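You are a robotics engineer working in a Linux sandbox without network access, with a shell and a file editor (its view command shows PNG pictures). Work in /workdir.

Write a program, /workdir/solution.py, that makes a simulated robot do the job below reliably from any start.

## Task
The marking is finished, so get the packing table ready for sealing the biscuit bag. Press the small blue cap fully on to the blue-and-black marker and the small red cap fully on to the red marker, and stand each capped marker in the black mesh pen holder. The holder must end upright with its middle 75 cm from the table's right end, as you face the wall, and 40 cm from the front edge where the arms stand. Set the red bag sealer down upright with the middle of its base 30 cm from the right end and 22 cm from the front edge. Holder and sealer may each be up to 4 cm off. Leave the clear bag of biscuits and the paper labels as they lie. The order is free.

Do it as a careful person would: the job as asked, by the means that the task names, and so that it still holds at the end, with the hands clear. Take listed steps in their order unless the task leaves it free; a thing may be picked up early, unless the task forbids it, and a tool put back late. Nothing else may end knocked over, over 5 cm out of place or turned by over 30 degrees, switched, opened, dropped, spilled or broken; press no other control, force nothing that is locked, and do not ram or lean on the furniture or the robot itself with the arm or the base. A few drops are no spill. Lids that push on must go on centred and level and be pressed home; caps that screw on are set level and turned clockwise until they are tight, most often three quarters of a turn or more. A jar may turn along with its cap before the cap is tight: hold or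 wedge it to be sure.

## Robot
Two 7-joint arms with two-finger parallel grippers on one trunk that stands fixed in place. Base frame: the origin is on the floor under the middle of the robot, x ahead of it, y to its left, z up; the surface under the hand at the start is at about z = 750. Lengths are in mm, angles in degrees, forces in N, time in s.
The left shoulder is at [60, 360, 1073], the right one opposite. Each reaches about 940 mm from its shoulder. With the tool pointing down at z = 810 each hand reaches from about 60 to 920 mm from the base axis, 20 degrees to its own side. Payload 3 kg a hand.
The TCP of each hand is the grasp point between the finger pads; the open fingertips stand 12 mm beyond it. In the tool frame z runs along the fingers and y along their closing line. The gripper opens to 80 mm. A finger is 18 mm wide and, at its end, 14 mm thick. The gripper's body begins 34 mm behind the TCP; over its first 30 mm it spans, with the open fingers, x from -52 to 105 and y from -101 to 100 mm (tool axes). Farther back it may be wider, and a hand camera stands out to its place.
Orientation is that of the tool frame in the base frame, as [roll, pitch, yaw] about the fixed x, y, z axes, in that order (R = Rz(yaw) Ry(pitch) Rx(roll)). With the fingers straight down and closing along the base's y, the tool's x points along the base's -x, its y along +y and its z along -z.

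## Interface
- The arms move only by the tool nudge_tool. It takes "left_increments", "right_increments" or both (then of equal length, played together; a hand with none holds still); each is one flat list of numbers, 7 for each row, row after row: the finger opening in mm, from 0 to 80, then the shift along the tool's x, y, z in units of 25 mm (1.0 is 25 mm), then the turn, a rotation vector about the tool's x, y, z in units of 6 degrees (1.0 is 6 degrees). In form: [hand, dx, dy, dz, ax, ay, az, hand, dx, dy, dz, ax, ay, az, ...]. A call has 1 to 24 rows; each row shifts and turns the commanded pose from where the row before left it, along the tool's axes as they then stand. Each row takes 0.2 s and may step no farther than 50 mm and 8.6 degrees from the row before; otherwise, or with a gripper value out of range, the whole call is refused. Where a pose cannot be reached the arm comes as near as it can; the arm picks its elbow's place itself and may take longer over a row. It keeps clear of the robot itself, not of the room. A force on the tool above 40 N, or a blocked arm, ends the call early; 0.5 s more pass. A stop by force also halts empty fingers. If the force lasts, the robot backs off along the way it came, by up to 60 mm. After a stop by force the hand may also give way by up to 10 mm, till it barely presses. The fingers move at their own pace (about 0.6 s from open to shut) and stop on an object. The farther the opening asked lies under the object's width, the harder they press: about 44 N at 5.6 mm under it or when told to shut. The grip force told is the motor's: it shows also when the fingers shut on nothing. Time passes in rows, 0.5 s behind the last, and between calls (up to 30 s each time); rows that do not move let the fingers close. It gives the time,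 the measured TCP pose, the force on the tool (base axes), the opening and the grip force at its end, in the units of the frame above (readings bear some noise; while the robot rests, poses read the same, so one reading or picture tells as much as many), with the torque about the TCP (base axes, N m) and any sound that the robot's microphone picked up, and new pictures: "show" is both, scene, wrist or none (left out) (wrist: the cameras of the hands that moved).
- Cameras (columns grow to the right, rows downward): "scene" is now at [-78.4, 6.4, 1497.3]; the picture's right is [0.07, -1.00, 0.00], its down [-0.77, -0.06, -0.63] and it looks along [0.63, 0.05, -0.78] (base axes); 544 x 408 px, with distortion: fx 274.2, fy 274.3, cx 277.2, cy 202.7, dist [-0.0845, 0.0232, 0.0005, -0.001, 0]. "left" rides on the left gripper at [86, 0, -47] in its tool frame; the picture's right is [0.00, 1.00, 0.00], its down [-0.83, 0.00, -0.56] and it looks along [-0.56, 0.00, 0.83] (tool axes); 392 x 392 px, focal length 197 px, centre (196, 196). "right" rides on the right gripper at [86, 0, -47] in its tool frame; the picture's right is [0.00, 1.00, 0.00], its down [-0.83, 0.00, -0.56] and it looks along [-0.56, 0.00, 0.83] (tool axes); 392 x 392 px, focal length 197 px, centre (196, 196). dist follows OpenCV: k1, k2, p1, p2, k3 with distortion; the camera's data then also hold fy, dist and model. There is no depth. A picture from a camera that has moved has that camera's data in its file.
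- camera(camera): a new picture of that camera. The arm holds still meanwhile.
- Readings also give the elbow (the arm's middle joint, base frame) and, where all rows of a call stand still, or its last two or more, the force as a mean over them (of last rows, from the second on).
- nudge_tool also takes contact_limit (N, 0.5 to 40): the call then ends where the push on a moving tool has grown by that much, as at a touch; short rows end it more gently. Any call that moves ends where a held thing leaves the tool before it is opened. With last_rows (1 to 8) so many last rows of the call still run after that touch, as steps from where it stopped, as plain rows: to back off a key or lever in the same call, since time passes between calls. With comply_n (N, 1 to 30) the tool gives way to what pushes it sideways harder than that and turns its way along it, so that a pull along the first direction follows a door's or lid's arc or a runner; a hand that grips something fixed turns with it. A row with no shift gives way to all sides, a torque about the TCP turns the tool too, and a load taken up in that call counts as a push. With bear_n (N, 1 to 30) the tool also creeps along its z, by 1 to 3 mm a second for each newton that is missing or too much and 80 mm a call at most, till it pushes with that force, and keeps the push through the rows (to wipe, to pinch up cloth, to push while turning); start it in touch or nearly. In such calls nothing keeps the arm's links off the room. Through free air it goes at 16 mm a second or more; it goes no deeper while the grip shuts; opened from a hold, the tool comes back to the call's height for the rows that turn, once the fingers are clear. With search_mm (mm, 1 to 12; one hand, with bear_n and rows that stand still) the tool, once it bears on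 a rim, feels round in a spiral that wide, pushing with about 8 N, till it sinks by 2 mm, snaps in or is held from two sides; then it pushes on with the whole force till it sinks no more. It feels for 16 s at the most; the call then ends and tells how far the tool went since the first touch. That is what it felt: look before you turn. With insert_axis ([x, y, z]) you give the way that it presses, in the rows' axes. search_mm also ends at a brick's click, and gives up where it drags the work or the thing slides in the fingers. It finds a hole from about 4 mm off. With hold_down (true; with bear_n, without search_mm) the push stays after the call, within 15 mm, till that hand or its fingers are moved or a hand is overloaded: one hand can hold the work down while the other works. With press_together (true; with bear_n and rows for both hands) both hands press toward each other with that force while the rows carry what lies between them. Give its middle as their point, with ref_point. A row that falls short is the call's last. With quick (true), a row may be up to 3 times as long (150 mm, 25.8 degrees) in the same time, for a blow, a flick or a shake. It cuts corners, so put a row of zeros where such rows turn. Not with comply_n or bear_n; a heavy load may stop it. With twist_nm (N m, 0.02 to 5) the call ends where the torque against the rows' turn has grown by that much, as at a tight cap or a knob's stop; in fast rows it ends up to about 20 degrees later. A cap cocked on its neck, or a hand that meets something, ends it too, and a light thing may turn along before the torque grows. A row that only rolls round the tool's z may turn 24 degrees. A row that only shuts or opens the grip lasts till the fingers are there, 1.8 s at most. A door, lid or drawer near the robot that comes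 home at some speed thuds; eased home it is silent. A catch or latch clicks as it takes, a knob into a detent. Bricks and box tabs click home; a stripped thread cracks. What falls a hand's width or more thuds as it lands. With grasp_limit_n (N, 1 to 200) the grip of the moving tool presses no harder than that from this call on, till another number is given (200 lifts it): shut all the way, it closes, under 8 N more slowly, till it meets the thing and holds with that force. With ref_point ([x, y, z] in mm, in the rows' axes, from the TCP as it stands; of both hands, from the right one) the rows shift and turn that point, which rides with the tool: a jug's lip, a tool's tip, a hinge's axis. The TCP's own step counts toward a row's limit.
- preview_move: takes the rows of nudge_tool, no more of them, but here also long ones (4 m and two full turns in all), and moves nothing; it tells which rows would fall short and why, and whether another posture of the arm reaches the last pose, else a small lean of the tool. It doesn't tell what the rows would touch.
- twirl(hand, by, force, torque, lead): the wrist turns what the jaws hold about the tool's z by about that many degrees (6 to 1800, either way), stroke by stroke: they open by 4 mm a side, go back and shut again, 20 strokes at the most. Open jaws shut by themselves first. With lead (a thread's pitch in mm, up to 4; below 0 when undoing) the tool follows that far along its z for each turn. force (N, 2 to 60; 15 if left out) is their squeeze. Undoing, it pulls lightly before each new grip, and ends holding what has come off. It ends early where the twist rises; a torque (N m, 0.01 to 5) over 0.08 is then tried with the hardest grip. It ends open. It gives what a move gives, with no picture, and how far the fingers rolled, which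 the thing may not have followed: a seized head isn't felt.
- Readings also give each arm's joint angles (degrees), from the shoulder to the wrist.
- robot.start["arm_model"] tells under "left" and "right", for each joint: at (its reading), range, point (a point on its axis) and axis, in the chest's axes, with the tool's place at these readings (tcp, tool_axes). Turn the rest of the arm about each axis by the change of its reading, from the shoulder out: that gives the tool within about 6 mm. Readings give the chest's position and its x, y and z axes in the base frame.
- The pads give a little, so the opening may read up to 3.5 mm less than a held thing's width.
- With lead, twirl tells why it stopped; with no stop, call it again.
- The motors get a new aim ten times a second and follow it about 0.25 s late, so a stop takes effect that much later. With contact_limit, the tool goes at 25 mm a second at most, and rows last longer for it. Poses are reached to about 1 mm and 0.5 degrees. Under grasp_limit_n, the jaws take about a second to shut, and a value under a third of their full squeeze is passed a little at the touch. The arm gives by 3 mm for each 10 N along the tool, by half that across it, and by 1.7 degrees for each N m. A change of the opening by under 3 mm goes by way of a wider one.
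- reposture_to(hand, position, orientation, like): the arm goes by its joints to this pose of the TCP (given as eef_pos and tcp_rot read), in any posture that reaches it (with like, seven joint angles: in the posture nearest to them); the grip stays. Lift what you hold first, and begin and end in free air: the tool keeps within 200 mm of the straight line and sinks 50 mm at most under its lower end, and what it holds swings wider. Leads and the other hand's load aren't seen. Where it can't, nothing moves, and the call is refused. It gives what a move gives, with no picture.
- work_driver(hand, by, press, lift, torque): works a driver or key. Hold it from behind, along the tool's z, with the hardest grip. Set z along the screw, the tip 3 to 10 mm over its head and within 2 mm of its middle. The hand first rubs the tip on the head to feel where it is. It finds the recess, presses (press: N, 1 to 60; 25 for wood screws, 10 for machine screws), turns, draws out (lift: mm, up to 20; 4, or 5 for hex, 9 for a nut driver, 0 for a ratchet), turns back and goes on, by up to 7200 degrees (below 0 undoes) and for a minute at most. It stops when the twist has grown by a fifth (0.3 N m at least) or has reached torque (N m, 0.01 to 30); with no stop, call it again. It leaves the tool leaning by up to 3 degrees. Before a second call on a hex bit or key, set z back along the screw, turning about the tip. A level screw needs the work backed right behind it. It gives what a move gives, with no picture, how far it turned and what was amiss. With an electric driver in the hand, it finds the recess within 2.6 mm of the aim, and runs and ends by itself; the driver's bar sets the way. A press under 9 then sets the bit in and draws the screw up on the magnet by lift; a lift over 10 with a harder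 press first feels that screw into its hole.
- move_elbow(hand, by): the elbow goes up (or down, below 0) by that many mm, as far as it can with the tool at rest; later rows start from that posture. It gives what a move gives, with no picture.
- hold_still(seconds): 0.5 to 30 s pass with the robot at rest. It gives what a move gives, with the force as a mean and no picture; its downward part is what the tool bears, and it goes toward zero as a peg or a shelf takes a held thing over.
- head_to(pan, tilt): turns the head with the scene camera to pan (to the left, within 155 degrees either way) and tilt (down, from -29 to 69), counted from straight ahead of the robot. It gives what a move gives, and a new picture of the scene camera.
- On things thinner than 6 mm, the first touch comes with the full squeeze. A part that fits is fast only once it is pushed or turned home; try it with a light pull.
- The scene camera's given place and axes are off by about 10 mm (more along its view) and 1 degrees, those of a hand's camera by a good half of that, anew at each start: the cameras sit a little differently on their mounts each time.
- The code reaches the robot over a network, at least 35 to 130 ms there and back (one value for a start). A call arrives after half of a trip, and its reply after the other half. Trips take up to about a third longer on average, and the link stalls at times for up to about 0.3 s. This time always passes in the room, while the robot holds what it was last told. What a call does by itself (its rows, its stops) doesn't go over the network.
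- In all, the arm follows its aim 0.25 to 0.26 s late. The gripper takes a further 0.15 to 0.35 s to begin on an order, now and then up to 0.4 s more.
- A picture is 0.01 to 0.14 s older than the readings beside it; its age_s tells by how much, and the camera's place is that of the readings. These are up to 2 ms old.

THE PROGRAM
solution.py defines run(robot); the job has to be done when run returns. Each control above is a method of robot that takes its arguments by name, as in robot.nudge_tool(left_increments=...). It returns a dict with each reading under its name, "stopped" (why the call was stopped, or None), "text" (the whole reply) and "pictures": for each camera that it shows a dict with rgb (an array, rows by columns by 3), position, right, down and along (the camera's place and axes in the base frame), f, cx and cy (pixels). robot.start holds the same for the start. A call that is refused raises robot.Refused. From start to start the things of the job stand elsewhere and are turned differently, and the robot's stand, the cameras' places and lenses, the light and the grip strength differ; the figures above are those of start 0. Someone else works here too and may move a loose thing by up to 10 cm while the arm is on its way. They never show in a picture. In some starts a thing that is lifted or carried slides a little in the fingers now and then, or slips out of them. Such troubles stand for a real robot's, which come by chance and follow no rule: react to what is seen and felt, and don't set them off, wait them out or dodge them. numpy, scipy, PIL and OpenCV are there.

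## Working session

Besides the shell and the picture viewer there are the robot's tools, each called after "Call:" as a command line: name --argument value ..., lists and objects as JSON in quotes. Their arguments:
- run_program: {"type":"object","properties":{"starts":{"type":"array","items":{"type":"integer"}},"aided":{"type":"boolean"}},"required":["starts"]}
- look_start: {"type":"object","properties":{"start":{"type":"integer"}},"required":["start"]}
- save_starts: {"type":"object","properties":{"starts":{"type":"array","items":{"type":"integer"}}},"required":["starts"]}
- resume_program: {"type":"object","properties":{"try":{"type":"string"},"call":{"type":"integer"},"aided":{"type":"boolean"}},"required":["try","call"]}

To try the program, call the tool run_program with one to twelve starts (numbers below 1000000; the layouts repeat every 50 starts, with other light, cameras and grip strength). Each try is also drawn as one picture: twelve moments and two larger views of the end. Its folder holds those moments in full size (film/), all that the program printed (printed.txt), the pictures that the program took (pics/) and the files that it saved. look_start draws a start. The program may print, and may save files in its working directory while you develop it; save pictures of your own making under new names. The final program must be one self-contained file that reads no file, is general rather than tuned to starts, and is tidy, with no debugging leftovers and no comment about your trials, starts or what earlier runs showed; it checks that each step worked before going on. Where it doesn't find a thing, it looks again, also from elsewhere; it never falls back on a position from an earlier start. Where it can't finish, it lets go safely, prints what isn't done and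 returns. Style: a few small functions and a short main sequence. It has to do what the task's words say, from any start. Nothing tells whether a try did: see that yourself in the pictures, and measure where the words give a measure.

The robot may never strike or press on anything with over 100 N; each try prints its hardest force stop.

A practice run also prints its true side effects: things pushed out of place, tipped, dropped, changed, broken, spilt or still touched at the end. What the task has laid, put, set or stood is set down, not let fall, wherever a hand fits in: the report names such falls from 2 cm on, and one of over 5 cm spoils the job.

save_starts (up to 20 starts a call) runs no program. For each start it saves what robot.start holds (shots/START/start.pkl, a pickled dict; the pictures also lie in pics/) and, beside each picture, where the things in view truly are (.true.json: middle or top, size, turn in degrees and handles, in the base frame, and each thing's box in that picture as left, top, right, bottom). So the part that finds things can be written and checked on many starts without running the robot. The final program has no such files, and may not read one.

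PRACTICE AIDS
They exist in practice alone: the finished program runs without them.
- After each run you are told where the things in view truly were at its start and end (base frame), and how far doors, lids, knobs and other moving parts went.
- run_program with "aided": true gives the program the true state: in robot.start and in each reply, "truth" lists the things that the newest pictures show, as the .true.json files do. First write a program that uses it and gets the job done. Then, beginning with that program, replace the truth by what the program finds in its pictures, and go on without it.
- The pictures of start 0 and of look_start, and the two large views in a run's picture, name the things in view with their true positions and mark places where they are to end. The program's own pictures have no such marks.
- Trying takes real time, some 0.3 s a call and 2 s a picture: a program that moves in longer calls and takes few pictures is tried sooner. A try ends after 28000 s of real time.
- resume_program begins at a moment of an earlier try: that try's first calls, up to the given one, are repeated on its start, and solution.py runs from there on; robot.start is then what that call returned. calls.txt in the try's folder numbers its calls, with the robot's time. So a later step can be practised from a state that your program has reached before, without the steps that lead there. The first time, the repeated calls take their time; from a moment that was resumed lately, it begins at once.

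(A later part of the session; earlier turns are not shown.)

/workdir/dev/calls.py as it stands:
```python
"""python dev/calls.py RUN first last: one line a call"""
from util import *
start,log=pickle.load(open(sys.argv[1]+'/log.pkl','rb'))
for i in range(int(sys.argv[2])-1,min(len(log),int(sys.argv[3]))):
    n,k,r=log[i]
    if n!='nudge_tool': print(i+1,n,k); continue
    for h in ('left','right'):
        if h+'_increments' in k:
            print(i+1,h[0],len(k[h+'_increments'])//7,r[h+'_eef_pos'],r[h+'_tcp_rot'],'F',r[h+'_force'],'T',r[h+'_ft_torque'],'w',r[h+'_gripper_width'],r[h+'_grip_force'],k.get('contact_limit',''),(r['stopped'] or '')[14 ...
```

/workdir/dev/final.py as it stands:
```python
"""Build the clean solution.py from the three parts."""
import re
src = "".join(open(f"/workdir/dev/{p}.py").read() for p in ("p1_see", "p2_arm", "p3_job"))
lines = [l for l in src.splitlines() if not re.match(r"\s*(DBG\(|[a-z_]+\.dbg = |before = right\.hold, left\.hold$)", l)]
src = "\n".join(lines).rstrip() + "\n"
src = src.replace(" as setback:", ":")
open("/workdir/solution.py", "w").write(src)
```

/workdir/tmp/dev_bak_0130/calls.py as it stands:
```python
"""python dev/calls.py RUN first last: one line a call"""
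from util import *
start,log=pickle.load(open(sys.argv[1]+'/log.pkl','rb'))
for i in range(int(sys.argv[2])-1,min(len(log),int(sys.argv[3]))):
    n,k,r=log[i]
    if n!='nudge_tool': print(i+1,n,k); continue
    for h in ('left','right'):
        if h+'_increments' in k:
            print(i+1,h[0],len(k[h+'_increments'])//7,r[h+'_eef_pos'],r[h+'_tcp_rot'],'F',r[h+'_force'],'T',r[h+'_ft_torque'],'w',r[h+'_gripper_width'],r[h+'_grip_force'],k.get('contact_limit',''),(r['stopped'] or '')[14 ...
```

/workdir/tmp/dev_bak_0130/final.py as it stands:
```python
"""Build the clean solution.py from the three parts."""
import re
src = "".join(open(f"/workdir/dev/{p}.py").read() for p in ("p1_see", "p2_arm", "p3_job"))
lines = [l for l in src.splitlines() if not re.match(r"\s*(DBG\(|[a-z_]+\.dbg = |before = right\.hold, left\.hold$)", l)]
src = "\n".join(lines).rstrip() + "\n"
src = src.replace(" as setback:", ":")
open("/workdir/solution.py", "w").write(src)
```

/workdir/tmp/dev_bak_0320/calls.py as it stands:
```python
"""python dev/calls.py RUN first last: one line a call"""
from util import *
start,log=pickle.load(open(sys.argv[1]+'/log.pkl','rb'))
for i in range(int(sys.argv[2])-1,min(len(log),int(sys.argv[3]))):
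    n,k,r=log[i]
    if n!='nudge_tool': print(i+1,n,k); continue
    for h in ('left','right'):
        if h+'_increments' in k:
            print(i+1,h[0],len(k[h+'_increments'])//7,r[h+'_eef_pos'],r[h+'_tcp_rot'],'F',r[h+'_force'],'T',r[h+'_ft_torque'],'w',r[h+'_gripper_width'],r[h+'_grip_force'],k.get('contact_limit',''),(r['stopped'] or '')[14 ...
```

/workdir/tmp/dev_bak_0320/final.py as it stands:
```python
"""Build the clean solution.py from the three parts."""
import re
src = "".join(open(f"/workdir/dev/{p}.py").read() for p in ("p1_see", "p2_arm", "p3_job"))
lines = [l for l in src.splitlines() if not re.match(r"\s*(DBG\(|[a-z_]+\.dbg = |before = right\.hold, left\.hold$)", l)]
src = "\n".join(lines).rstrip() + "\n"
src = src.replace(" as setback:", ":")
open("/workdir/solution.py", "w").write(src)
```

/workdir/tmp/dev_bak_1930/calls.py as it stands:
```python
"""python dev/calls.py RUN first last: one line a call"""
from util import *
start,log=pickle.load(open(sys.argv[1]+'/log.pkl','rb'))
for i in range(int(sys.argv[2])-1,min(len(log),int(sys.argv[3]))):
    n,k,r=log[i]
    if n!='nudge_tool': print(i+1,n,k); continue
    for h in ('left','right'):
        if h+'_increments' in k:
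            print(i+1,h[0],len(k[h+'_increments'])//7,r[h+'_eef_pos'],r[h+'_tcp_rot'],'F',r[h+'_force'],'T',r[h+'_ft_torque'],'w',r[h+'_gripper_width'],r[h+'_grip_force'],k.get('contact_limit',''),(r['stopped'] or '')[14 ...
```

Call:
run_program --starts '[970300,15526,986468,563630,118167,517812,592207,511477,797686,527361]'

```text
start 970300: the program ran to its end; ended at 266 s after 133 calls; force stops 0; side effects: none; picture: runs/035_start970300/film.png
truly, at the start (base frame, mm): mesh pen holder middle [735.0, 239.0, 796.0], turned -12.0 degrees; packing table top [740.0, 100.0, 750.0], turned -90.0 degrees; blue marker pen middle [455.0, 180.0, 755.0], turned -90.0 degrees; red marker pen middle [585.0, -150.0, 755.0], turned -90.0 degrees; bag sealer middle [777.0, -222.0, 789.0], turned 92.0 degrees; sealer arm middle [780.0, -292.0, 919.0], turned to 0.1 degrees (shut 0.0, open 70.0); sticky label middle [619.0, 287.0, 752.0], turned -59.0 degrees; blue marker cap middle [650.0, 200.0, 763.0], turned -90.0 degrees; red marker cap middle [620.0, -100.0, 763.0], turned -90.0 degrees; pillow biscuit middle [590.0, 66.0, 767.0], turned 23.0 degrees; pillow biscuit middle [559.0, 71.0, 755.0], turned -69.0 degrees; pillow biscuit middle [577.0, 65.0, 755.0], turned 16.0 degrees; pillow biscuit middle [584.0, 44.0, 765.0], turned 32.0 degrees; chocolate tart middle [604.0, 68.0, 756.0], turned -72.0 degrees
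truly, at the end (base frame, mm): mesh pen holder middle [798.0, 184.0, 796.0], turned -12.0 degrees; packing table top [740.0, 100.0, 750.0], turned -90.0 degrees; blue marker pen middle [766.0, 163.0, 818.0], turned 150.0 degrees; red marker pen middle [777.0, 217.0, 818.0], turned -2.0 degrees; bag sealer middle [618.0, -275.0, 789.0], turned 92.0 degrees; sealer arm middle [620.0, -346.0, 920.0], turned to 0.0 degrees (shut 0.0, open 70.0); sealer timer dial middle [614.0, -147.0, 780.0], turned to 77.1 degrees (shut 0.0, open 270.0); sticky label middle [619.0, 287.0, 752.0], turned -59.0 degrees; red marker cap middle [769.0, 229.0, 872.0], turned -48.0 degrees; blue marker cap middle [753.0, 155.0, 872.0], turned -94.0 degrees; pillow biscuit middle [559.0, 71.0, 755.0], turned -69.0 degrees; pillow biscuit middle [590.0, 66.0, 767.0], turned 23.0 degrees; pillow biscuit middle [577.0, 65.0, 755.0], turned 16.0 degrees; chocolate tart middle [604.0, 68.0, 756.0], turned -72.0 degrees; pillow biscuit middle [584.0, 44.0, 765.0], turned 32.0 degrees; pillow biscuit middle [582.0, 50.0, 755.0], turned 27.0 degrees
truly, parts that move: sealer arm turns from 0 (shut) to 70 (open) degrees: 0.1 at the start, -0 to 0.1 on the way, 0 at the end; sealer timer dial turns from 0 (shut) to 270 (open) degrees: 77.1 at the start, 77.1 to 77.1 on the way, 77.1 at the end; sealer switch pin slides from 0 (shut) to 5 (open) mm: -0 at the start, -0 to -0 on the way, -0 at the end
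The table is ready.
calls 133 pics 30 cpu 26

start 15526: the program ran to its end; ended at 281 s after 157 calls; force stops 0; side effects: none; picture: runs/035_start15526/film.png
truly, at the start (base frame, mm): mesh pen holder middle [730.0, 246.0, 796.0], turned -115.0 degrees; packing table top [740.0, 50.0, 750.0], turned -90.0 degrees; blue marker pen middle [455.0, 130.0, 755.0], turned -90.0 degrees; red marker pen middle [585.0, -200.0, 755.0], turned -90.0 degrees; bag sealer middle [765.0, -213.0, 789.0], turned 99.0 degrees; sealer arm middle [776.0, -282.0, 919.0], turned to 0.2 degrees (shut 0.0, open 70.0); sticky label middle [620.0, 237.0, 752.0], turned -59.0 degrees; backing paper middle [620.0, 237.0, 750.0], turned -59.0 degrees; blue marker cap middle [650.0, 150.0, 763.0], turned -90.0 degrees; red marker cap middle [620.0, -150.0, 763.0], turned -90.0 degrees; pillow biscuit middle [590.0, 16.0, 767.0], turned 23.0 degrees; pillow biscuit middle [594.0, -56.0, 755.0], turned -102.0 degrees; chocolate tart middle [604.0, 18.0, 756.0], turned -72.0 degrees; chocolate tart middle [610.0, -32.0, 766.0], turned -33.0 degrees; pillow biscuit middle [559.0, 20.0, 755.0], turned -69.0 degrees; pillow biscuit middle [577.0, 15.0, 755.0], turned 16.0 degrees
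truly, at the end (base frame, mm): mesh pen holder middle [797.0, 133.0, 796.0], turned -115.0 degrees; packing table top [740.0, 50.0, 750.0], turned -90.0 degrees; blue marker pen middle [761.0, 119.0, 818.0], turned 173.0 degrees; red marker pen middle [784.0, 170.0, 818.0], turned -8.0 degrees; bag sealer middle [619.0, -311.0, 790.0], turned 99.0 degrees; sealer arm middle [632.0, -379.0, 921.0], turned to -0.0 degrees (shut 0.0, open 70.0); sealer timer dial middle [597.0, -185.0, 780.0], turned to 77.1 degrees (shut 0.0, open 270.0); sticky label middle [620.0, 237.0, 752.0], turned -59.0 degrees; red marker cap middle [779.0, 183.0, 872.0], turned -62.0 degrees; blue marker cap middle [747.0, 115.0, 872.0], turned -77.0 degrees; pillow biscuit middle [594.0, -56.0, 755.0], turned -102.0 degrees; chocolate tart middle [610.0, -32.0, 766.0], turned -33.0 degrees; pillow biscuit middle [559.0, 20.0, 755.0], turned -69.0 degrees; pillow biscuit middle [590.0, 16.0, 767.0], turned 23.0 degrees
truly, parts that move: sealer arm turns from 0 (shut) to 70 (open) degrees: 0.2 at the start, -0 to 0.2 on the way, -0 at the end; sealer timer dial turns from 0 (shut) to 270 (open) degrees: 77.1 at the start, 77.1 to 77.1 on the way, 77.1 at the end; sealer switch pin slides from 0 (shut) to 5 (open) mm: -0 at the start, -0 to -0 on the way, -0 at the end
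105 miss (0, 0) 20.0 F [ 0.3  0.6 -0. ]
111 miss (0, 2) 22.7 F [ 0.4  0.6 -1.6]
The table is ready.
calls 157 pics 30 cpu 26

start 986468: the program ran to its end; ended at 299 s after 164 calls; force stops 0; side effects: none; picture: runs/035_start986468/film.png
truly, at the start (base frame, mm): mesh pen holder middle [659.0, 278.0, 796.0], turned 11.0 degrees; packing table top [640.0, 100.0, 750.0], turned -90.0 degrees; blue marker pen middle [355.0, 180.0, 755.0], turned -90.0 degrees; red marker pen middle [485.0, -150.0, 755.0], turned -90.0 degrees; bag sealer middle [630.0, -349.0, 789.0], turned -149.0 degrees; sealer arm middle [690.0, -313.0, 919.0], turned to 0.1 degrees (shut 0.0, open 70.0); blue marker cap middle [550.0, 200.0, 763.0], turned -90.0 degrees; sticky label middle [520.0, 287.0, 752.0], turned -59.0 degrees; backing paper middle [520.0, 287.0, 750.0], turned -59.0 degrees; red marker cap middle [520.0, -100.0, 763.0], turned -90.0 degrees; chocolate tart middle [510.0, 18.0, 766.0], turned -33.0 degrees; pillow biscuit middle [494.0, -6.0, 755.0], turned -102.0 degrees; pillow biscuit middle [499.0, 14.0, 755.0], turned -68.0 degrees; pillow biscuit middle [484.0, 44.0, 765.0], turned 32.0 degrees; pillow biscuit middle [514.0, 27.0, 755.0], turned 17.0 degrees; pillow biscuit middle [484.0, 33.0, 755.0], turned -3.0 degrees
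truly, at the end (base frame, mm): mesh pen holder middle [696.0, 188.0, 796.0], turned 11.0 degrees; packing table top [640.0, 100.0, 750.0], turned -90.0 degrees; blue marker pen middle [665.0, 209.0, 818.0], turned 176.0 degrees; red marker pen middle [676.0, 156.0, 818.0], turned -25.0 degrees; bag sealer middle [520.0, -261.0, 789.0], turned -150.0 degrees; sealer arm middle [581.0, -225.0, 920.0], turned to -0.0 degrees (shut 0.0, open 70.0); blue marker cap middle [651.0, 218.0, 871.0], turned -74.0 degrees; red marker cap middle [666.0, 143.0, 872.0], turned -86.0 degrees; sticky label middle [520.0, 287.0, 752.0], turned -59.0 degrees; pillow biscuit middle [490.0, 66.0, 767.0], turned 23.0 degrees; pillow biscuit middle [459.0, 71.0, 755.0], turned -69.0 degrees; sealer timer dial middle [410.0, -325.0, 780.0], turned to 77.1 degrees (shut 0.0, open 270.0); chocolate tart middle [504.0, 68.0, 756.0], turned -72.0 degrees; pillow biscuit middle [477.0, 65.0, 755.0], turned 16.0 degrees; pillow biscuit middle [484.0, 44.0, 765.0], turned 32.0 degrees; pillow biscuit middle [482.0, 50.0, 755.0], turned 27.0 degrees
truly, parts that move: sealer arm turns from 0 (shut) to 70 (open) degrees: 0.1 at the start, -0 to 2.1 on the way, -0 at the end; sealer timer dial turns from 0 (shut) to 270 (open) degrees: 77.1 at the start, 77.1 to 77.1 on the way, 77.1 at the end; sealer switch pin slides from 0 (shut) to 5 (open) mm: -0 at the start, -0 to -0 on the way, -0 at the end
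128 SETBACK the right arm met something on its way do>do>carry>set_down>reach
The table is ready.
calls 164 pics 35 cpu 30

start 563630: the program ran to its end; ended at 288 s after 158 calls; force stops 0; side effects: none; picture: runs/035_start563630/film.png
truly, at the start (base frame, mm): mesh pen holder middle [658.0, 365.0, 796.0], turned -55.0 degrees; packing table top [690.0, 100.0, 750.0], turned -90.0 degrees; blue marker pen middle [405.0, 180.0, 755.0], turned -90.0 degrees; red marker pen middle [535.0, -150.0, 755.0], turned -90.0 degrees; bag sealer middle [672.0, -227.0, 789.0], turned -100.0 degrees; sealer arm middle [684.0, -158.0, 919.0], turned to 0.1 degrees (shut 0.0, open 70.0); red marker cap middle [570.0, -100.0, 763.0], turned -90.0 degrees; sealer timer dial middle [651.0, -353.0, 780.0], turned to 77.1 degrees (shut 0.0, open 270.0); sticky label middle [570.0, 287.0, 752.0], turned -59.0 degrees; chocolate tart middle [560.0, 18.0, 766.0], turned -33.0 degrees; pillow biscuit middle [544.0, -6.0, 755.0], turned -102.0 degrees; blue marker cap middle [600.0, 200.0, 763.0], turned -90.0 degrees; pillow biscuit middle [584.0, 30.0, 755.0], turned -60.0 degrees; biscuit bag middle [607.0, 51.0, 755.0]; pillow biscuit middle [534.0, 44.0, 765.0], turned 32.0 degrees; pillow biscuit middle [572.0, 45.0, 755.0], turned -2.0 degrees
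truly, at the end (base frame, mm): mesh pen holder middle [748.0, 184.0, 796.0], turned -55.0 degrees; packing table top [690.0, 100.0, 750.0], turned -90.0 degrees; blue marker pen middle [754.0, 223.0, 818.0], turned 180.0 degrees; red marker pen middle [741.0, 145.0, 818.0], turned -11.0 degrees; bag sealer middle [565.0, -276.0, 789.0], turned -100.0 degrees; sealer arm middle [577.0, -207.0, 919.0], turned to 0.4 degrees (shut 0.0, open 70.0); sticky label middle [570.0, 287.0, 752.0], turned -59.0 degrees; blue marker cap middle [758.0, 237.0, 872.0], turned -76.0 degrees; sealer timer dial middle [544.0, -402.0, 780.0], turned to 77.1 degrees (shut 0.0, open 270.0); red marker cap middle [739.0, 132.0, 873.0], turned -64.0 degrees; pillow biscuit middle [540.0, 66.0, 767.0], turned 23.0 degrees; pillow biscuit middle [509.0, 71.0, 755.0], turned -69.0 degrees; pillow biscuit middle [527.0, 65.0, 755.0], turned 16.0 degrees; chocolate tart middle [554.0, 68.0, 756.0], turned -72.0 degrees; pillow biscuit middle [534.0, 44.0, 765.0], turned 32.0 degrees; pillow biscuit middle [554.0, 40.0, 755.0], turned 20.0 degrees
truly, parts that move: sealer arm turns from 0 (shut) to 70 (open) degrees: 0.1 at the start, 0 to 0.4 on the way, 0.4 at the end; sealer timer dial turns from 0 (shut) to 270 (open) degrees: 77.1 at the start, 77.1 to 77.1 on the way, 77.1 at the end; sealer switch pin slides from 0 (shut) to 5 (open) mm: -0 at the start, -0 to -0 on the way, -0 at the end
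99 miss (0, 0) 19.0 F [-0.1  0.3 -0.5]
102 miss (0, 2) 21.8 F [-0.1  0.6 -0.6]
107 miss (0, -2) 19.1 F [-0.9  0.1 -1.3]
The table is ready.
calls 158 pics 33 cpu 33

start 118167: the program ran to its end; ended at 269 s after 143 calls; force stops 0; side effects: none; picture: runs/035_start118167/film.png
truly, at the start (base frame, mm): mesh pen holder middle [702.0, 279.0, 796.0], turned -31.0 degrees; packing table top [690.0, 50.0, 750.0], turned -90.0 degrees; blue marker pen middle [405.0, 130.0, 755.0], turned -90.0 degrees; red marker pen middle [535.0, -200.0, 755.0], turned -90.0 degrees; bag sealer middle [738.0, -234.0, 789.0], turned -116.0 degrees; sealer arm middle [769.0, -171.0, 919.0], turned to 0.1 degrees (shut 0.0, open 70.0); sealer timer dial middle [682.0, -349.0, 780.0], turned to 77.1 degrees (shut 0.0, open 270.0); red marker cap middle [570.0, -150.0, 763.0], turned -90.0 degrees; sticky label middle [570.0, 237.0, 752.0], turned -59.0 degrees; blue marker cap middle [600.0, 150.0, 763.0], turned -90.0 degrees; pillow biscuit middle [544.0, -56.0, 755.0], turned -102.0 degrees; chocolate tart middle [560.0, -32.0, 766.0], turned -33.0 degrees; pillow biscuit middle [569.0, -39.0, 755.0], turned -11.0 degrees; pillow biscuit middle [540.0, 16.0, 767.0], turned 23.0 degrees; pillow biscuit middle [549.0, -36.0, 755.0], turned -68.0 degrees; pillow biscuit middle [509.0, 21.0, 755.0], turned -69.0 degrees
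truly, at the end (base frame, mm): mesh pen holder middle [750.0, 133.0, 796.0], turned -32.0 degrees; packing table top [690.0, 50.0, 750.0], turned -90.0 degrees; blue marker pen middle [712.0, 124.0, 818.0], turned 167.0 degrees; red marker pen middle [740.0, 170.0, 818.0], turned -12.0 degrees; bag sealer middle [563.0, -323.0, 789.0], turned -116.0 degrees; sealer arm middle [594.0, -260.0, 919.0], turned to 0.3 degrees (shut 0.0, open 70.0); sticky label middle [570.0, 237.0, 752.0], turned -59.0 degrees; red marker cap middle [738.0, 185.0, 872.0], turned -66.0 degrees; sealer timer dial middle [507.0, -438.0, 780.0], turned to 77.1 degrees (shut 0.0, open 270.0); pillow biscuit middle [540.0, 16.0, 767.0], turned 23.0 degrees; pillow biscuit middle [509.0, 21.0, 755.0], turned -69.0 degrees; pillow biscuit middle [544.0, -56.0, 755.0], turned -102.0 degrees; chocolate tart middle [560.0, -32.0, 766.0], turned -33.0 degrees; pillow biscuit middle [527.0, 15.0, 755.0], turned 16.0 degrees; chocolate tart middle [554.0, 18.0, 756.0], turned -72.0 degrees; pillow biscuit middle [534.0, -6.0, 765.0], turned 32.0 degrees
truly, parts that move: sealer arm turns from 0 (shut) to 70 (open) degrees: 0.1 at the start, -0 to 0.3 on the way, 0.3 at the end; sealer timer dial turns from 0 (shut) to 270 (open) degrees: 77.1 at the start, 77.1 to 77.1 on the way, 77.1 at the end; sealer switch pin slides from 0 (shut) to 5 (open) mm: -0 at the start, -0 to -0 on the way, -0 at the end
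The table is ready.
calls 143 pics 30 cpu 25

start 517812: the program ran to its end; ended at 266 s after 137 calls; force stops 0; side effects: none; picture: runs/035_start517812/film.png
truly, at the start (base frame, mm): mesh pen holder middle [730.0, 183.0, 796.0], turned 68.0 degrees; packing table top [740.0, 50.0, 750.0], turned -90.0 degrees; blue marker pen middle [455.0, 130.0, 755.0], turned -90.0 degrees; red marker pen middle [585.0, -200.0, 755.0], turned -90.0 degrees; bag sealer middle [721.0, -360.0, 789.0], turned -179.0 degrees; sealer arm middle [791.0, -359.0, 919.0], turned to 0.1 degrees (shut 0.0, open 70.0); blue marker cap middle [650.0, 150.0, 763.0], turned -90.0 degrees; sticky label middle [620.0, 237.0, 752.0], turned -59.0 degrees; backing paper middle [620.0, 237.0, 750.0], turned -59.0 degrees; pillow biscuit middle [590.0, 16.0, 767.0], turned 23.0 degrees; chocolate tart middle [604.0, 18.0, 756.0], turned -72.0 degrees; pillow biscuit middle [559.0, 20.0, 755.0], turned -69.0 degrees; pillow biscuit middle [577.0, 15.0, 755.0], turned 16.0 degrees; pillow biscuit middle [584.0, -6.0, 765.0], turned 32.0 degrees; sealer timer dial middle [593.0, -362.0, 780.0], turned to 77.1 degrees (shut 0.0, open 270.0); pillow biscuit middle [582.0, 0.0, 755.0], turned 27.0 degrees
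truly, at the end (base frame, mm): mesh pen holder middle [799.0, 129.0, 796.0], turned 67.0 degrees; packing table top [740.0, 50.0, 750.0], turned -90.0 degrees; blue marker pen middle [784.0, 165.0, 818.0], turned 174.0 degrees; red marker pen middle [763.0, 114.0, 818.0], turned -10.0 degrees; bag sealer middle [611.0, -321.0, 789.0], turned -179.0 degrees; sealer arm middle [681.0, -320.0, 919.0], turned to 0.8 degrees (shut 0.0, open 70.0); sealer timer dial middle [483.0, -322.0, 780.0], turned to 77.1 degrees (shut 0.0, open 270.0); sticky label middle [620.0, 237.0, 752.0], turned -59.0 degrees; blue marker cap middle [778.0, 179.0, 872.0], turned -75.0 degrees; red marker cap middle [749.0, 110.0, 872.0], turned -58.0 degrees; pillow biscuit middle [594.0, -56.0, 755.0], turned -102.0 degrees; chocolate tart middle [610.0, -32.0, 766.0], turned -33.0 degrees; pillow biscuit middle [559.0, 20.0, 755.0], turned -69.0 degrees; pillow biscuit middle [590.0, 16.0, 767.0], turned 23.0 degrees; pillow biscuit middle [634.0, -20.0, 755.0], turned -60.0 degrees
truly, parts that move: sealer arm turns from 0 (shut) to 70 (open) degrees: 0.1 at the start, -0 to 0.8 on the way, 0.8 at the end; sealer timer dial turns from 0 (shut) to 270 (open) degrees: 77.1 at the start, 77.1 to 77.1 on the way, 77.1 at the end; sealer switch pin slides from 0 (shut) to 5 (open) mm: -0 at the start, -0 to -0 on the way, -0 at the end
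The table is ready.
calls 137 pics 30 cpu 31

start 592207: the program ran to its end; ended at 274 s after 145 calls; force stops 0; side effects: none; picture: runs/035_start592207/film.png
truly, at the start (base frame, mm): mesh pen holder middle [679.0, 261.0, 796.0], turned -138.0 degrees; packing table top [690.0, 50.0, 750.0], turned -90.0 degrees; blue marker pen middle [405.0, 130.0, 755.0], turned -90.0 degrees; red marker pen middle [535.0, -200.0, 755.0], turned -90.0 degrees; bag sealer middle [763.0, -283.0, 789.0], turned -65.0 degrees; sealer arm middle [733.0, -219.0, 920.0], turned to 0.1 degrees (shut 0.0, open 70.0); red marker cap middle [570.0, -150.0, 763.0], turned -90.0 degrees; pillow biscuit middle [544.0, -56.0, 755.0], turned -102.0 degrees; chocolate tart middle [560.0, -32.0, 766.0], turned -33.0 degrees; pillow biscuit middle [534.0, -6.0, 765.0], turned 32.0 degrees; pillow biscuit middle [534.0, -17.0, 755.0], turned -3.0 degrees; pillow biscuit middle [584.0, -20.0, 755.0], turned -60.0 degrees; pillow biscuit middle [554.0, -10.0, 755.0], turned 20.0 degrees; pillow biscuit middle [540.0, 16.0, 767.0], turned 23.0 degrees; pillow biscuit middle [532.0, 0.0, 755.0], turned 27.0 degrees; sticky label middle [570.0, 237.0, 752.0], turned -59.0 degrees
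truly, at the end (base frame, mm): mesh pen holder middle [749.0, 133.0, 796.0], turned -138.0 degrees; packing table top [690.0, 50.0, 750.0], turned -90.0 degrees; blue marker pen middle [711.0, 135.0, 817.0], turned 165.0 degrees; red marker pen middle [751.0, 172.0, 818.0], turned 7.0 degrees; bag sealer middle [573.0, -324.0, 789.0], turned -65.0 degrees; sealer arm middle [544.0, -262.0, 919.0], turned to 0.8 degrees (shut 0.0, open 70.0); blue marker cap middle [694.0, 136.0, 871.0], turned -102.0 degrees; sticky label middle [570.0, 237.0, 752.0], turned -59.0 degrees; red marker cap middle [750.0, 187.0, 872.0], turned -55.0 degrees; pillow biscuit middle [540.0, 16.0, 767.0], turned 23.0 degrees; pillow biscuit middle [509.0, 21.0, 755.0], turned -69.0 degrees; pillow biscuit middle [544.0, -56.0, 755.0], turned -102.0 degrees; chocolate tart middle [560.0, -32.0, 766.0], turned -33.0 degrees; pillow biscuit middle [527.0, 15.0, 755.0], turned 16.0 degrees; chocolate tart middle [554.0, 18.0, 756.0], turned -72.0 degrees
truly, parts that move: sealer arm turns from 0 (shut) to 70 (open) degrees: 0.1 at the start, -0 to 0.8 on the way, 0.8 at the end; sealer timer dial turns from 0 (shut) to 270 (open) degrees: 77.1 at the start, 77.1 to 77.1 on the way, 77.1 at the end
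The table is ready.
calls 145 pics 30 cpu 24

start 511477: the program ran to its end; ended at 269 s after 140 calls; force stops 0; side effects: none; picture: runs/035_start511477/film.png
truly, at the start (base frame, mm): mesh pen holder middle [611.0, 333.0, 796.0], turned -155.0 degrees; packing table top [640.0, 100.0, 750.0], turned -90.0 degrees; blue marker pen middle [355.0, 180.0, 755.0], turned -90.0 degrees; red marker pen middle [485.0, -150.0, 755.0], turned -90.0 degrees; bag sealer middle [670.0, -178.0, 789.0], turned -60.0 degrees; sealer arm middle [635.0, -117.0, 920.0], turned to 0.1 degrees (shut 0.0, open 70.0); blue marker cap middle [550.0, 200.0, 763.0], turned -90.0 degrees; sticky label middle [520.0, 287.0, 752.0], turned -59.0 degrees; backing paper middle [520.0, 287.0, 750.0], turned -59.0 degrees; red marker cap middle [520.0, -100.0, 763.0], turned -90.0 degrees; chocolate tart middle [510.0, 18.0, 766.0], turned -33.0 degrees; pillow biscuit middle [494.0, -6.0, 755.0], turned -102.0 degrees; pillow biscuit middle [534.0, 30.0, 755.0], turned -60.0 degrees; pillow biscuit middle [499.0, 14.0, 755.0], turned -68.0 degrees; pillow biscuit middle [514.0, 27.0, 755.0], turned 17.0 degrees; pillow biscuit middle [490.0, 66.0, 767.0], turned 23.0 degrees
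truly, at the end (base frame, mm): mesh pen holder middle [702.0, 185.0, 796.0], turned -154.0 degrees; packing table top [640.0, 100.0, 750.0], turned -90.0 degrees; blue marker pen middle [690.0, 147.0, 818.0], turned 158.0 degrees; red marker pen middle [714.0, 222.0, 818.0], turned -17.0 degrees; bag sealer middle [519.0, -259.0, 789.0], turned -60.0 degrees; sealer arm middle [484.0, -198.0, 920.0], turned to 0.0 degrees (shut 0.0, open 70.0); red marker cap middle [719.0, 235.0, 872.0], turned -68.0 degrees; blue marker cap middle [684.0, 134.0, 872.0], turned -85.0 degrees; sticky label middle [520.0, 287.0, 752.0], turned -59.0 degrees; sealer timer dial middle [583.0, -370.0, 780.0], turned to 77.1 degrees (shut 0.0, open 270.0); pillow biscuit middle [490.0, 66.0, 767.0], turned 23.0 degrees; pillow biscuit middle [459.0, 71.0, 755.0], turned -69.0 degrees; chocolate tart middle [504.0, 68.0, 756.0], turned -72.0 degrees; pillow biscuit middle [477.0, 65.0, 755.0], turned 16.0 degrees; pillow biscuit middle [484.0, 44.0, 765.0], turned 32.0 degrees; pillow biscuit middle [537.0, 54.0, 755.0], turned -52.0 degrees
truly, parts that move: sealer arm turns from 0 (shut) to 70 (open) degrees: 0.1 at the start, 0 to 0.1 on the way, 0 at the end; sealer timer dial turns from 0 (shut) to 270 (open) degrees: 77.1 at the start, 77.1 to 77.1 on the way, 77.1 at the end; sealer switch pin slides from 0 (shut) to 5 (open) mm: -0 at the start, -0 to -0 on the way, -0 at the end
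The table is ready.
calls 140 pics 30 cpu 31

start 797686: the program ran to its end; ended at 265 s after 142 calls; force stops 0; side effects: none; picture: runs/035_start797686/film.png
truly, at the start (base frame, mm): mesh pen holder middle [729.0, 132.0, 796.0], turned -95.0 degrees; packing table top [740.0, 0.0, 750.0], turned -90.0 degrees; blue marker pen middle [455.0, 80.0, 755.0], turned -90.0 degrees; red marker pen middle [585.0, -250.0, 755.0], turned -90.0 degrees; bag sealer middle [770.0, -515.0, 789.0], turned -109.0 degrees; blue marker cap middle [650.0, 100.0, 763.0], turned -90.0 degrees; sealer arm middle [793.0, -449.0, 919.0], turned to 0.1 degrees (shut 0.0, open 70.0); sticky label middle [619.0, 187.0, 752.0], turned -59.0 degrees; backing paper middle [619.0, 187.0, 750.0], turned -59.0 degrees; pillow biscuit middle [590.0, -34.0, 767.0], turned 23.0 degrees; chocolate tart middle [604.0, -32.0, 756.0], turned -72.0 degrees; red marker cap middle [620.0, -200.0, 763.0], turned -90.0 degrees; pillow biscuit middle [577.0, -35.0, 755.0], turned 16.0 degrees; pillow biscuit middle [559.0, -29.0, 755.0], turned -69.0 degrees; pillow biscuit middle [584.0, -56.0, 765.0], turned 32.0 degrees; pillow biscuit middle [637.0, -46.0, 755.0], turned -52.0 degrees
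truly, at the end (base frame, mm): mesh pen holder middle [799.0, 77.0, 796.0], turned -95.0 degrees; packing table top [740.0, 0.0, 750.0], turned -90.0 degrees; blue marker pen middle [774.0, 107.0, 818.0], turned 164.0 degrees; red marker pen middle [769.0, 52.0, 818.0], turned -23.0 degrees; bag sealer middle [615.0, -383.0, 789.0], turned -110.0 degrees; sealer arm middle [638.0, -317.0, 919.0], turned to 0.1 degrees (shut 0.0, open 70.0); sticky label middle [619.0, 187.0, 752.0], turned -59.0 degrees; chocolate tart middle [610.0, -82.0, 766.0], turned -33.0 degrees; pillow biscuit middle [594.0, -106.0, 755.0], turned -102.0 degrees; blue marker cap middle [764.0, 118.0, 872.0], turned -89.0 degrees; pillow biscuit middle [584.0, -56.0, 765.0], turned 32.0 degrees; pillow biscuit middle [634.0, -70.0, 755.0], turned -60.0 degrees; red marker cap middle [758.0, 43.0, 872.0], turned -72.0 degrees; pillow biscuit middle [584.0, -67.0, 755.0], turned -3.0 degrees; pillow biscuit middle [604.0, -60.0, 755.0], turned 20.0 degrees; pillow biscuit middle [622.0, -55.0, 755.0], turned -2.0 degrees
truly, parts that move: sealer arm turns from 0 (shut) to 70 (open) degrees: 0.1 at the start, -0 to 0.1 on the way, 0.1 at the end; sealer switch pin slides from 0 (shut) to 5 (open) mm: -0 at the start, -0 to -0 on the way, -0 at the end; sealer timer dial turns from 0 (shut) to 270 (open) degrees: 77.1 at the start, 77.1 to 77.1 on the way, 77.1 at the end
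The table is ready.
calls 142 pics 30 cpu 23

start 527361: the program ran to its end; ended at 268 s after 139 calls; force stops 0; side effects: none; picture: runs/035_start527361/film.png
truly, at the start (base frame, mm): mesh pen holder middle [688.0, 341.0, 796.0], turned 56.0 degrees; packing table top [690.0, 50.0, 750.0], turned -90.0 degrees; blue marker pen middle [405.0, 130.0, 755.0], turned -90.0 degrees; red marker pen middle [535.0, -200.0, 755.0], turned -90.0 degrees; bag sealer middle [775.0, -199.0, 789.0], turned 8.0 degrees; sealer arm middle [705.0, -209.0, 919.0], turned to 0.1 degrees (shut 0.0, open 70.0); sticky label middle [570.0, 237.0, 752.0], turned -59.0 degrees; backing paper middle [570.0, 237.0, 750.0], turned -59.0 degrees; blue marker cap middle [600.0, 150.0, 763.0], turned -90.0 degrees; pillow biscuit middle [540.0, 16.0, 767.0], turned 23.0 degrees; chocolate tart middle [554.0, 18.0, 756.0], turned -72.0 degrees; pillow biscuit middle [587.0, 4.0, 755.0], turned -52.0 degrees; biscuit bag middle [607.0, 1.0, 755.0]; pillow biscuit middle [527.0, 15.0, 755.0], turned 16.0 degrees; pillow biscuit middle [509.0, 21.0, 755.0], turned -69.0 degrees; chocolate tart middle [560.0, -32.0, 766.0], turned -33.0 degrees
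truly, at the end (base frame, mm): mesh pen holder middle [750.0, 135.0, 796.0], turned 57.0 degrees; packing table top [690.0, 50.0, 750.0], turned -90.0 degrees; blue marker pen middle [713.0, 127.0, 818.0], turned 147.0 degrees; red marker pen middle [743.0, 173.0, 818.0], turned -1.0 degrees; bag sealer middle [581.0, -317.0, 789.0], turned 8.0 degrees; sealer arm middle [512.0, -327.0, 919.0], turned to 0.4 degrees (shut 0.0, open 70.0); sticky label middle [570.0, 237.0, 752.0], turned -59.0 degrees; red marker cap middle [739.0, 187.0, 872.0], turned -67.0 degrees; pillow biscuit middle [544.0, -56.0, 755.0], turned -102.0 degrees; pillow biscuit middle [540.0, 16.0, 767.0], turned 23.0 degrees; chocolate tart middle [560.0, -32.0, 766.0], turned -33.0 degrees; pillow biscuit middle [509.0, 21.0, 755.0], turned -69.0 degrees; pillow biscuit middle [527.0, 15.0, 755.0], turned 16.0 degrees; chocolate tart middle [554.0, 18.0, 756.0], turned -72.0 degrees
truly, parts that move: sealer arm turns from 0 (shut) to 70 (open) degrees: 0.1 at the start, -0 to 0.4 on the way, 0.4 at the end; sealer timer dial turns from 0 (shut) to 270 (open) degrees: 77.1 at the start, 77.1 to 77.1 on the way, 77.1 at the end
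The table is ready.
calls 139 pics 30 cpu 35
```

```bash
cd /workdir/dev; export OMP_NUM_THREADS=1 OPENBLAS_NUM_THREADS=1; python calls.py ../runs/035_start986468 118 140 | cut -c1-220
```

```text
118 l 12 [520.6, 403.1, 1097.5] [-179.8, 0.3, 134.9] F [0.2, -0.8, 0.9] T [0.01, 0.03, 0.02] w 25.9 0.0  
119 r 12 [662.6, -324.8, 1074.4] [180.0, 0.0, -148.8] F [-0.2, 0.5, 0.4] T [-0.03, -0.03, -0.01] w 71.8 0.1  
120 camera {'camera': 'right'}
121 r 2 [664.2, -326.2, 1033.5] [180.0, 0.0, -148.8] F [0.9, 0.4, 0.6] T [-0.02, 0.01, 0.01] w 71.8 0.1  
122 r 1 [664.4, -329.4, 1033.4] [180.0, 0.0, -148.8] F [-0.6, 0.0, 0.0] T [0.05, -0.01, 0.04] w 71.8 0.0  
123 r 1 [664.3, -328.1, 1033.5] [180.0, 0.0, -148.8] F [-0.3, -0.8, -0.2] T [0.0, 0.0, -0.01] w 71.8 0.0  
124 r 18 [665.2, -328.7, 1006.1] [180.0, 0.0, -148.8] F [0.4, -0.8, 0.1] T [0.0, 0.03, -0.02] w 71.8 0.1 3 
125 r 3 [664.2, -328.8, 1005.2] [180.0, 0.1, -148.8] F [0.9, -0.7, -0.1] T [0.0, 0.02, 0.03] w 71.8 0.2 3 
126 r 5 [664.1, -328.5, 1005.1] [-179.9, 0.0, -148.8] F [0.9, 0.1, 1.1] T [-0.02, -0.04, -0.01] w 36.8 23.7  
127 r 3 [663.7, -328.3, 1026.0] [-179.9, 0.4, -148.8] F [-0.3, -0.6, -10.0] T [0.08, -0.22, -0.06] w 36.8 23.5  
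128 r 6 [592.9, -280.9, 1028.4] [179.9, -0.2, -148.9] F [0.7, -0.7, -0.2] T [0.03, 0.02, 0.01] w 42.6 0.0 5  4 (right hand): the force on the tool changed
129 l 9 [519.2, 329.4, 1199.4] [179.9, 0.0, -180.0] F [-0.9, -0.2, 1.0] T [0.03, -0.01, 0.05] w 25.9 0.0  
130 reposture_to {'hand': 'left', 'position': [520.0, 330.0, 1200.0], 'orientation': [180, 0, 180], 'like': [5.0, -6.82, 3.23, 126.73, 0.44, 60.09, 7.99]}
131 r 24 [593.0, -281.2, 1028.2] [179.7, -0.3, -148.9] F [1.3, -0.9, -0.2] T [0.08, 0.03, 0.03] w 36.9 23.5 6  3 (right hand): the force on the tool changed
132 r 5 [593.0, -281.1, 1028.2] [-179.9, -0.5, -148.9] F [0.1, -0.9, -0.1] T [0.04, -0.01, -0.01] w 66.9 0.0  
133 r 4 [592.2, -281.4, 1099.5] [-179.9, -0.5, -148.9] F [-1.2, 0.1, 0.3] T [0.03, 0.03, -0.03] w 66.9 0.1  
134 r 7 [522.2, -329.6, 1196.7] [179.6, 0.0, -179.9] F [-0.4, 0.1, -0.4] T [-0.01, 0.01, -0.01] w 66.9 0.0  
135 reposture_to {'hand': 'right', 'position': [520.0, -330.0, 1200.0], 'orientation': [180, 0, 180], 'like': [20.25, -11.21, 6.48, 127.54, 1.41, 63.61, 25.99]}
136 r 7 [469.0, -430.4, 1109.6] [-179.9, -30.0, 179.9] F [-0.3, 0.2, 0.1] T [-0.01, -0.05, 0.02] w 79.6 0.0  
137 camera {'camera': 'right'}
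138 r 7 [621.5, -268.2, 1131.3] [180.0, -12.1, -179.8] F [0.7, 0.0, -0.3] T [0.03, -0.01, -0.05] w 79.6 0.0  
139 camera {'camera': 'right'}
140 l 10 [600.2, 99.7, 1108.8] [180.0, -12.3, 160.1] F [-0.4, 0.8, 0.0] T [-0.02, -0.01, 0.0] w 80.1 0.1  
```

View /workdir/runs/035_start986468/film.png

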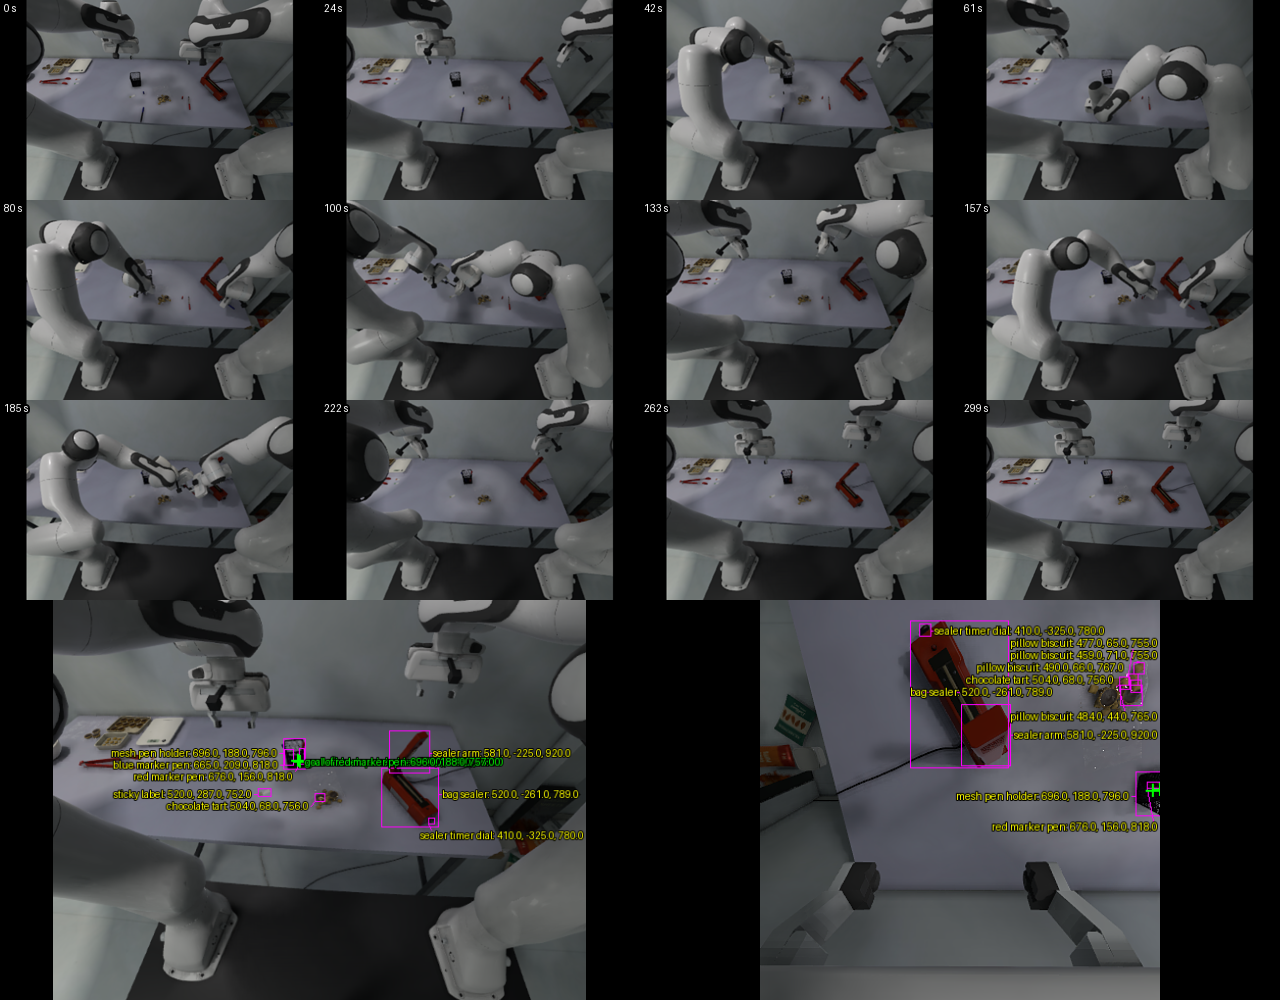

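```bash
cd /workdir; export OMP_NUM_THREADS=1 OPENBLAS_NUM_THREADS=1; cp solution.py tmp/solution_dev_035.py; python dev/final.py; python dev/lint.py; wc -l solution.py; grep -n -i -E "dbg|debug|print|open\(|pickle|truth|start [0-9]|trial|run [0-9]" solution.py; grep -n "#" solution.py | cut -c1-150; tail -62 solution.py
```

```text
unused top: ['run']
unused methods: []
attrs never read: []
unused in pick {'G'}
longest: [(27, 'pick'), (25, 'fit'), (23, 'stand_marker'), (23, 'outline'), (22, 'grasps'), (21, 'run'), (21, 'find'), (19, 'press_cap_on')] 127
long lines: []
1315 solution.py
1315:    print(f"Not done: {left_over}." if left_over else "The table is ready.")
18:GOALS = {"holder": (400.0, 750.0), "sealer": (220.0, 300.0)}  # from the front edge, from the right end
31:# ---------------------------------------------------------------- poses
73:# ---------------------------------------------------------------- the things and their shapes
105:# A marker's z points to its tip and a cap's z out of its mouth; holder and sealer stand on z = 0.
165:# ---------------------------------------------------------------- seeing
167:# The share of a thing's silhouette, and the number of its points, that must lie on edges for it to count as found.
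447:        return T @ END_FOR_END  # a lying cap's ends look alike, so it keeps the way round that it was thought to have
490:# ---------------------------------------------------------------- the arms
543:    # -- where it can go
657:    # -- moving
701:    # -- looking
725:# ---------------------------------------------------------------- the table as the robot knows it
727:# Places, yaws and pitches from which each hand looks over the table: first, and then if something is missing.
733:FILM = 60.0  # the bag's clear film hardly shows; it is given this much room round the biscuits
879:# ---------------------------------------------------------------- picking up and setting down
978:        arm.move(raised(arm.pose, 2))  # it lies higher there, and the film must not be pinched
1046:    swing = thing.pose[:3, 0] * (10 if thing.kind == "sealer" else 0)  # the sealer swings back as it hangs
1079:            if helper is not arm or is_lying(helper.taken_at @ helper.hold):  # a standing cap is gripped as for work
1114:# ---------------------------------------------------------------- capping and standing a marker
1117:# Sideways shifts with which the cap is offered, in the marker's frame; both are measured anew at each (0, 0).
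1262:# ---------------------------------------------------------------- the job
            let_go(left)
            if not shows_in_holder(cell, marker, [cell.right.look(), left.look()], needed=1):
                raise Setback(f"the {marker.name} is not seen in the holder")
            return
        left.move(above)
    raise Setback(f"the {marker.name} did not go into the holder")


# ---------------------------------------------------------------- the job

ROUNDS, TRIES = 50, 15


def do(cell, thing):
    if thing.kind != "marker":
        return carry(cell, thing, [cell.goal(thing)])
    if thing.capped:
        fetch(cell.left, thing)
    else:
        cap_marker(cell, thing, cell.things[f"{thing.colour} cap"])
    return stand_marker(cell, thing)


def undone(cell):
    """The things that are not yet as they should be, in the order of the work."""
    def in_place(thing):
        if thing.kind == "marker":
            return thing.in_holder is not None
        return thing.pose is not None and norm(thing.pose[:3, 3] - cell.goal(thing)) < 24

    things = [cell.things[name] for name in ("holder", "blue marker", "red marker", "sealer")]
    return [thing for thing in things if not in_place(thing)]


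def recover(cell):
    for arm in (cell.left, cell.right):
        lay_down(arm)
        with suppress(cell.robot.Refused):
            withdraw(arm)


def run(robot):
    cell, tries, troubled = Cell(robot), Counter(), False
    for _ in range(ROUNDS):
        try:
            if troubled:
                recover(cell)
                troubled = False
            survey(cell)
            work = [thing for thing in undone(cell) if tries[thing] < TRIES]
            if not work:
                break
            for thing in sorted(work, key=lambda thing: tries[thing] // 3):
                tries[thing] += 1
                do(cell, thing)
        except (Setback, robot.Refused):
            troubled = True
    if troubled:
        with suppress(Setback, robot.Refused):
            recover(cell)
    left_over = ", ".join(thing.name for thing in undone(cell))
    print(f"Not done: {left_over}." if left_over else "The table is ready.")
```

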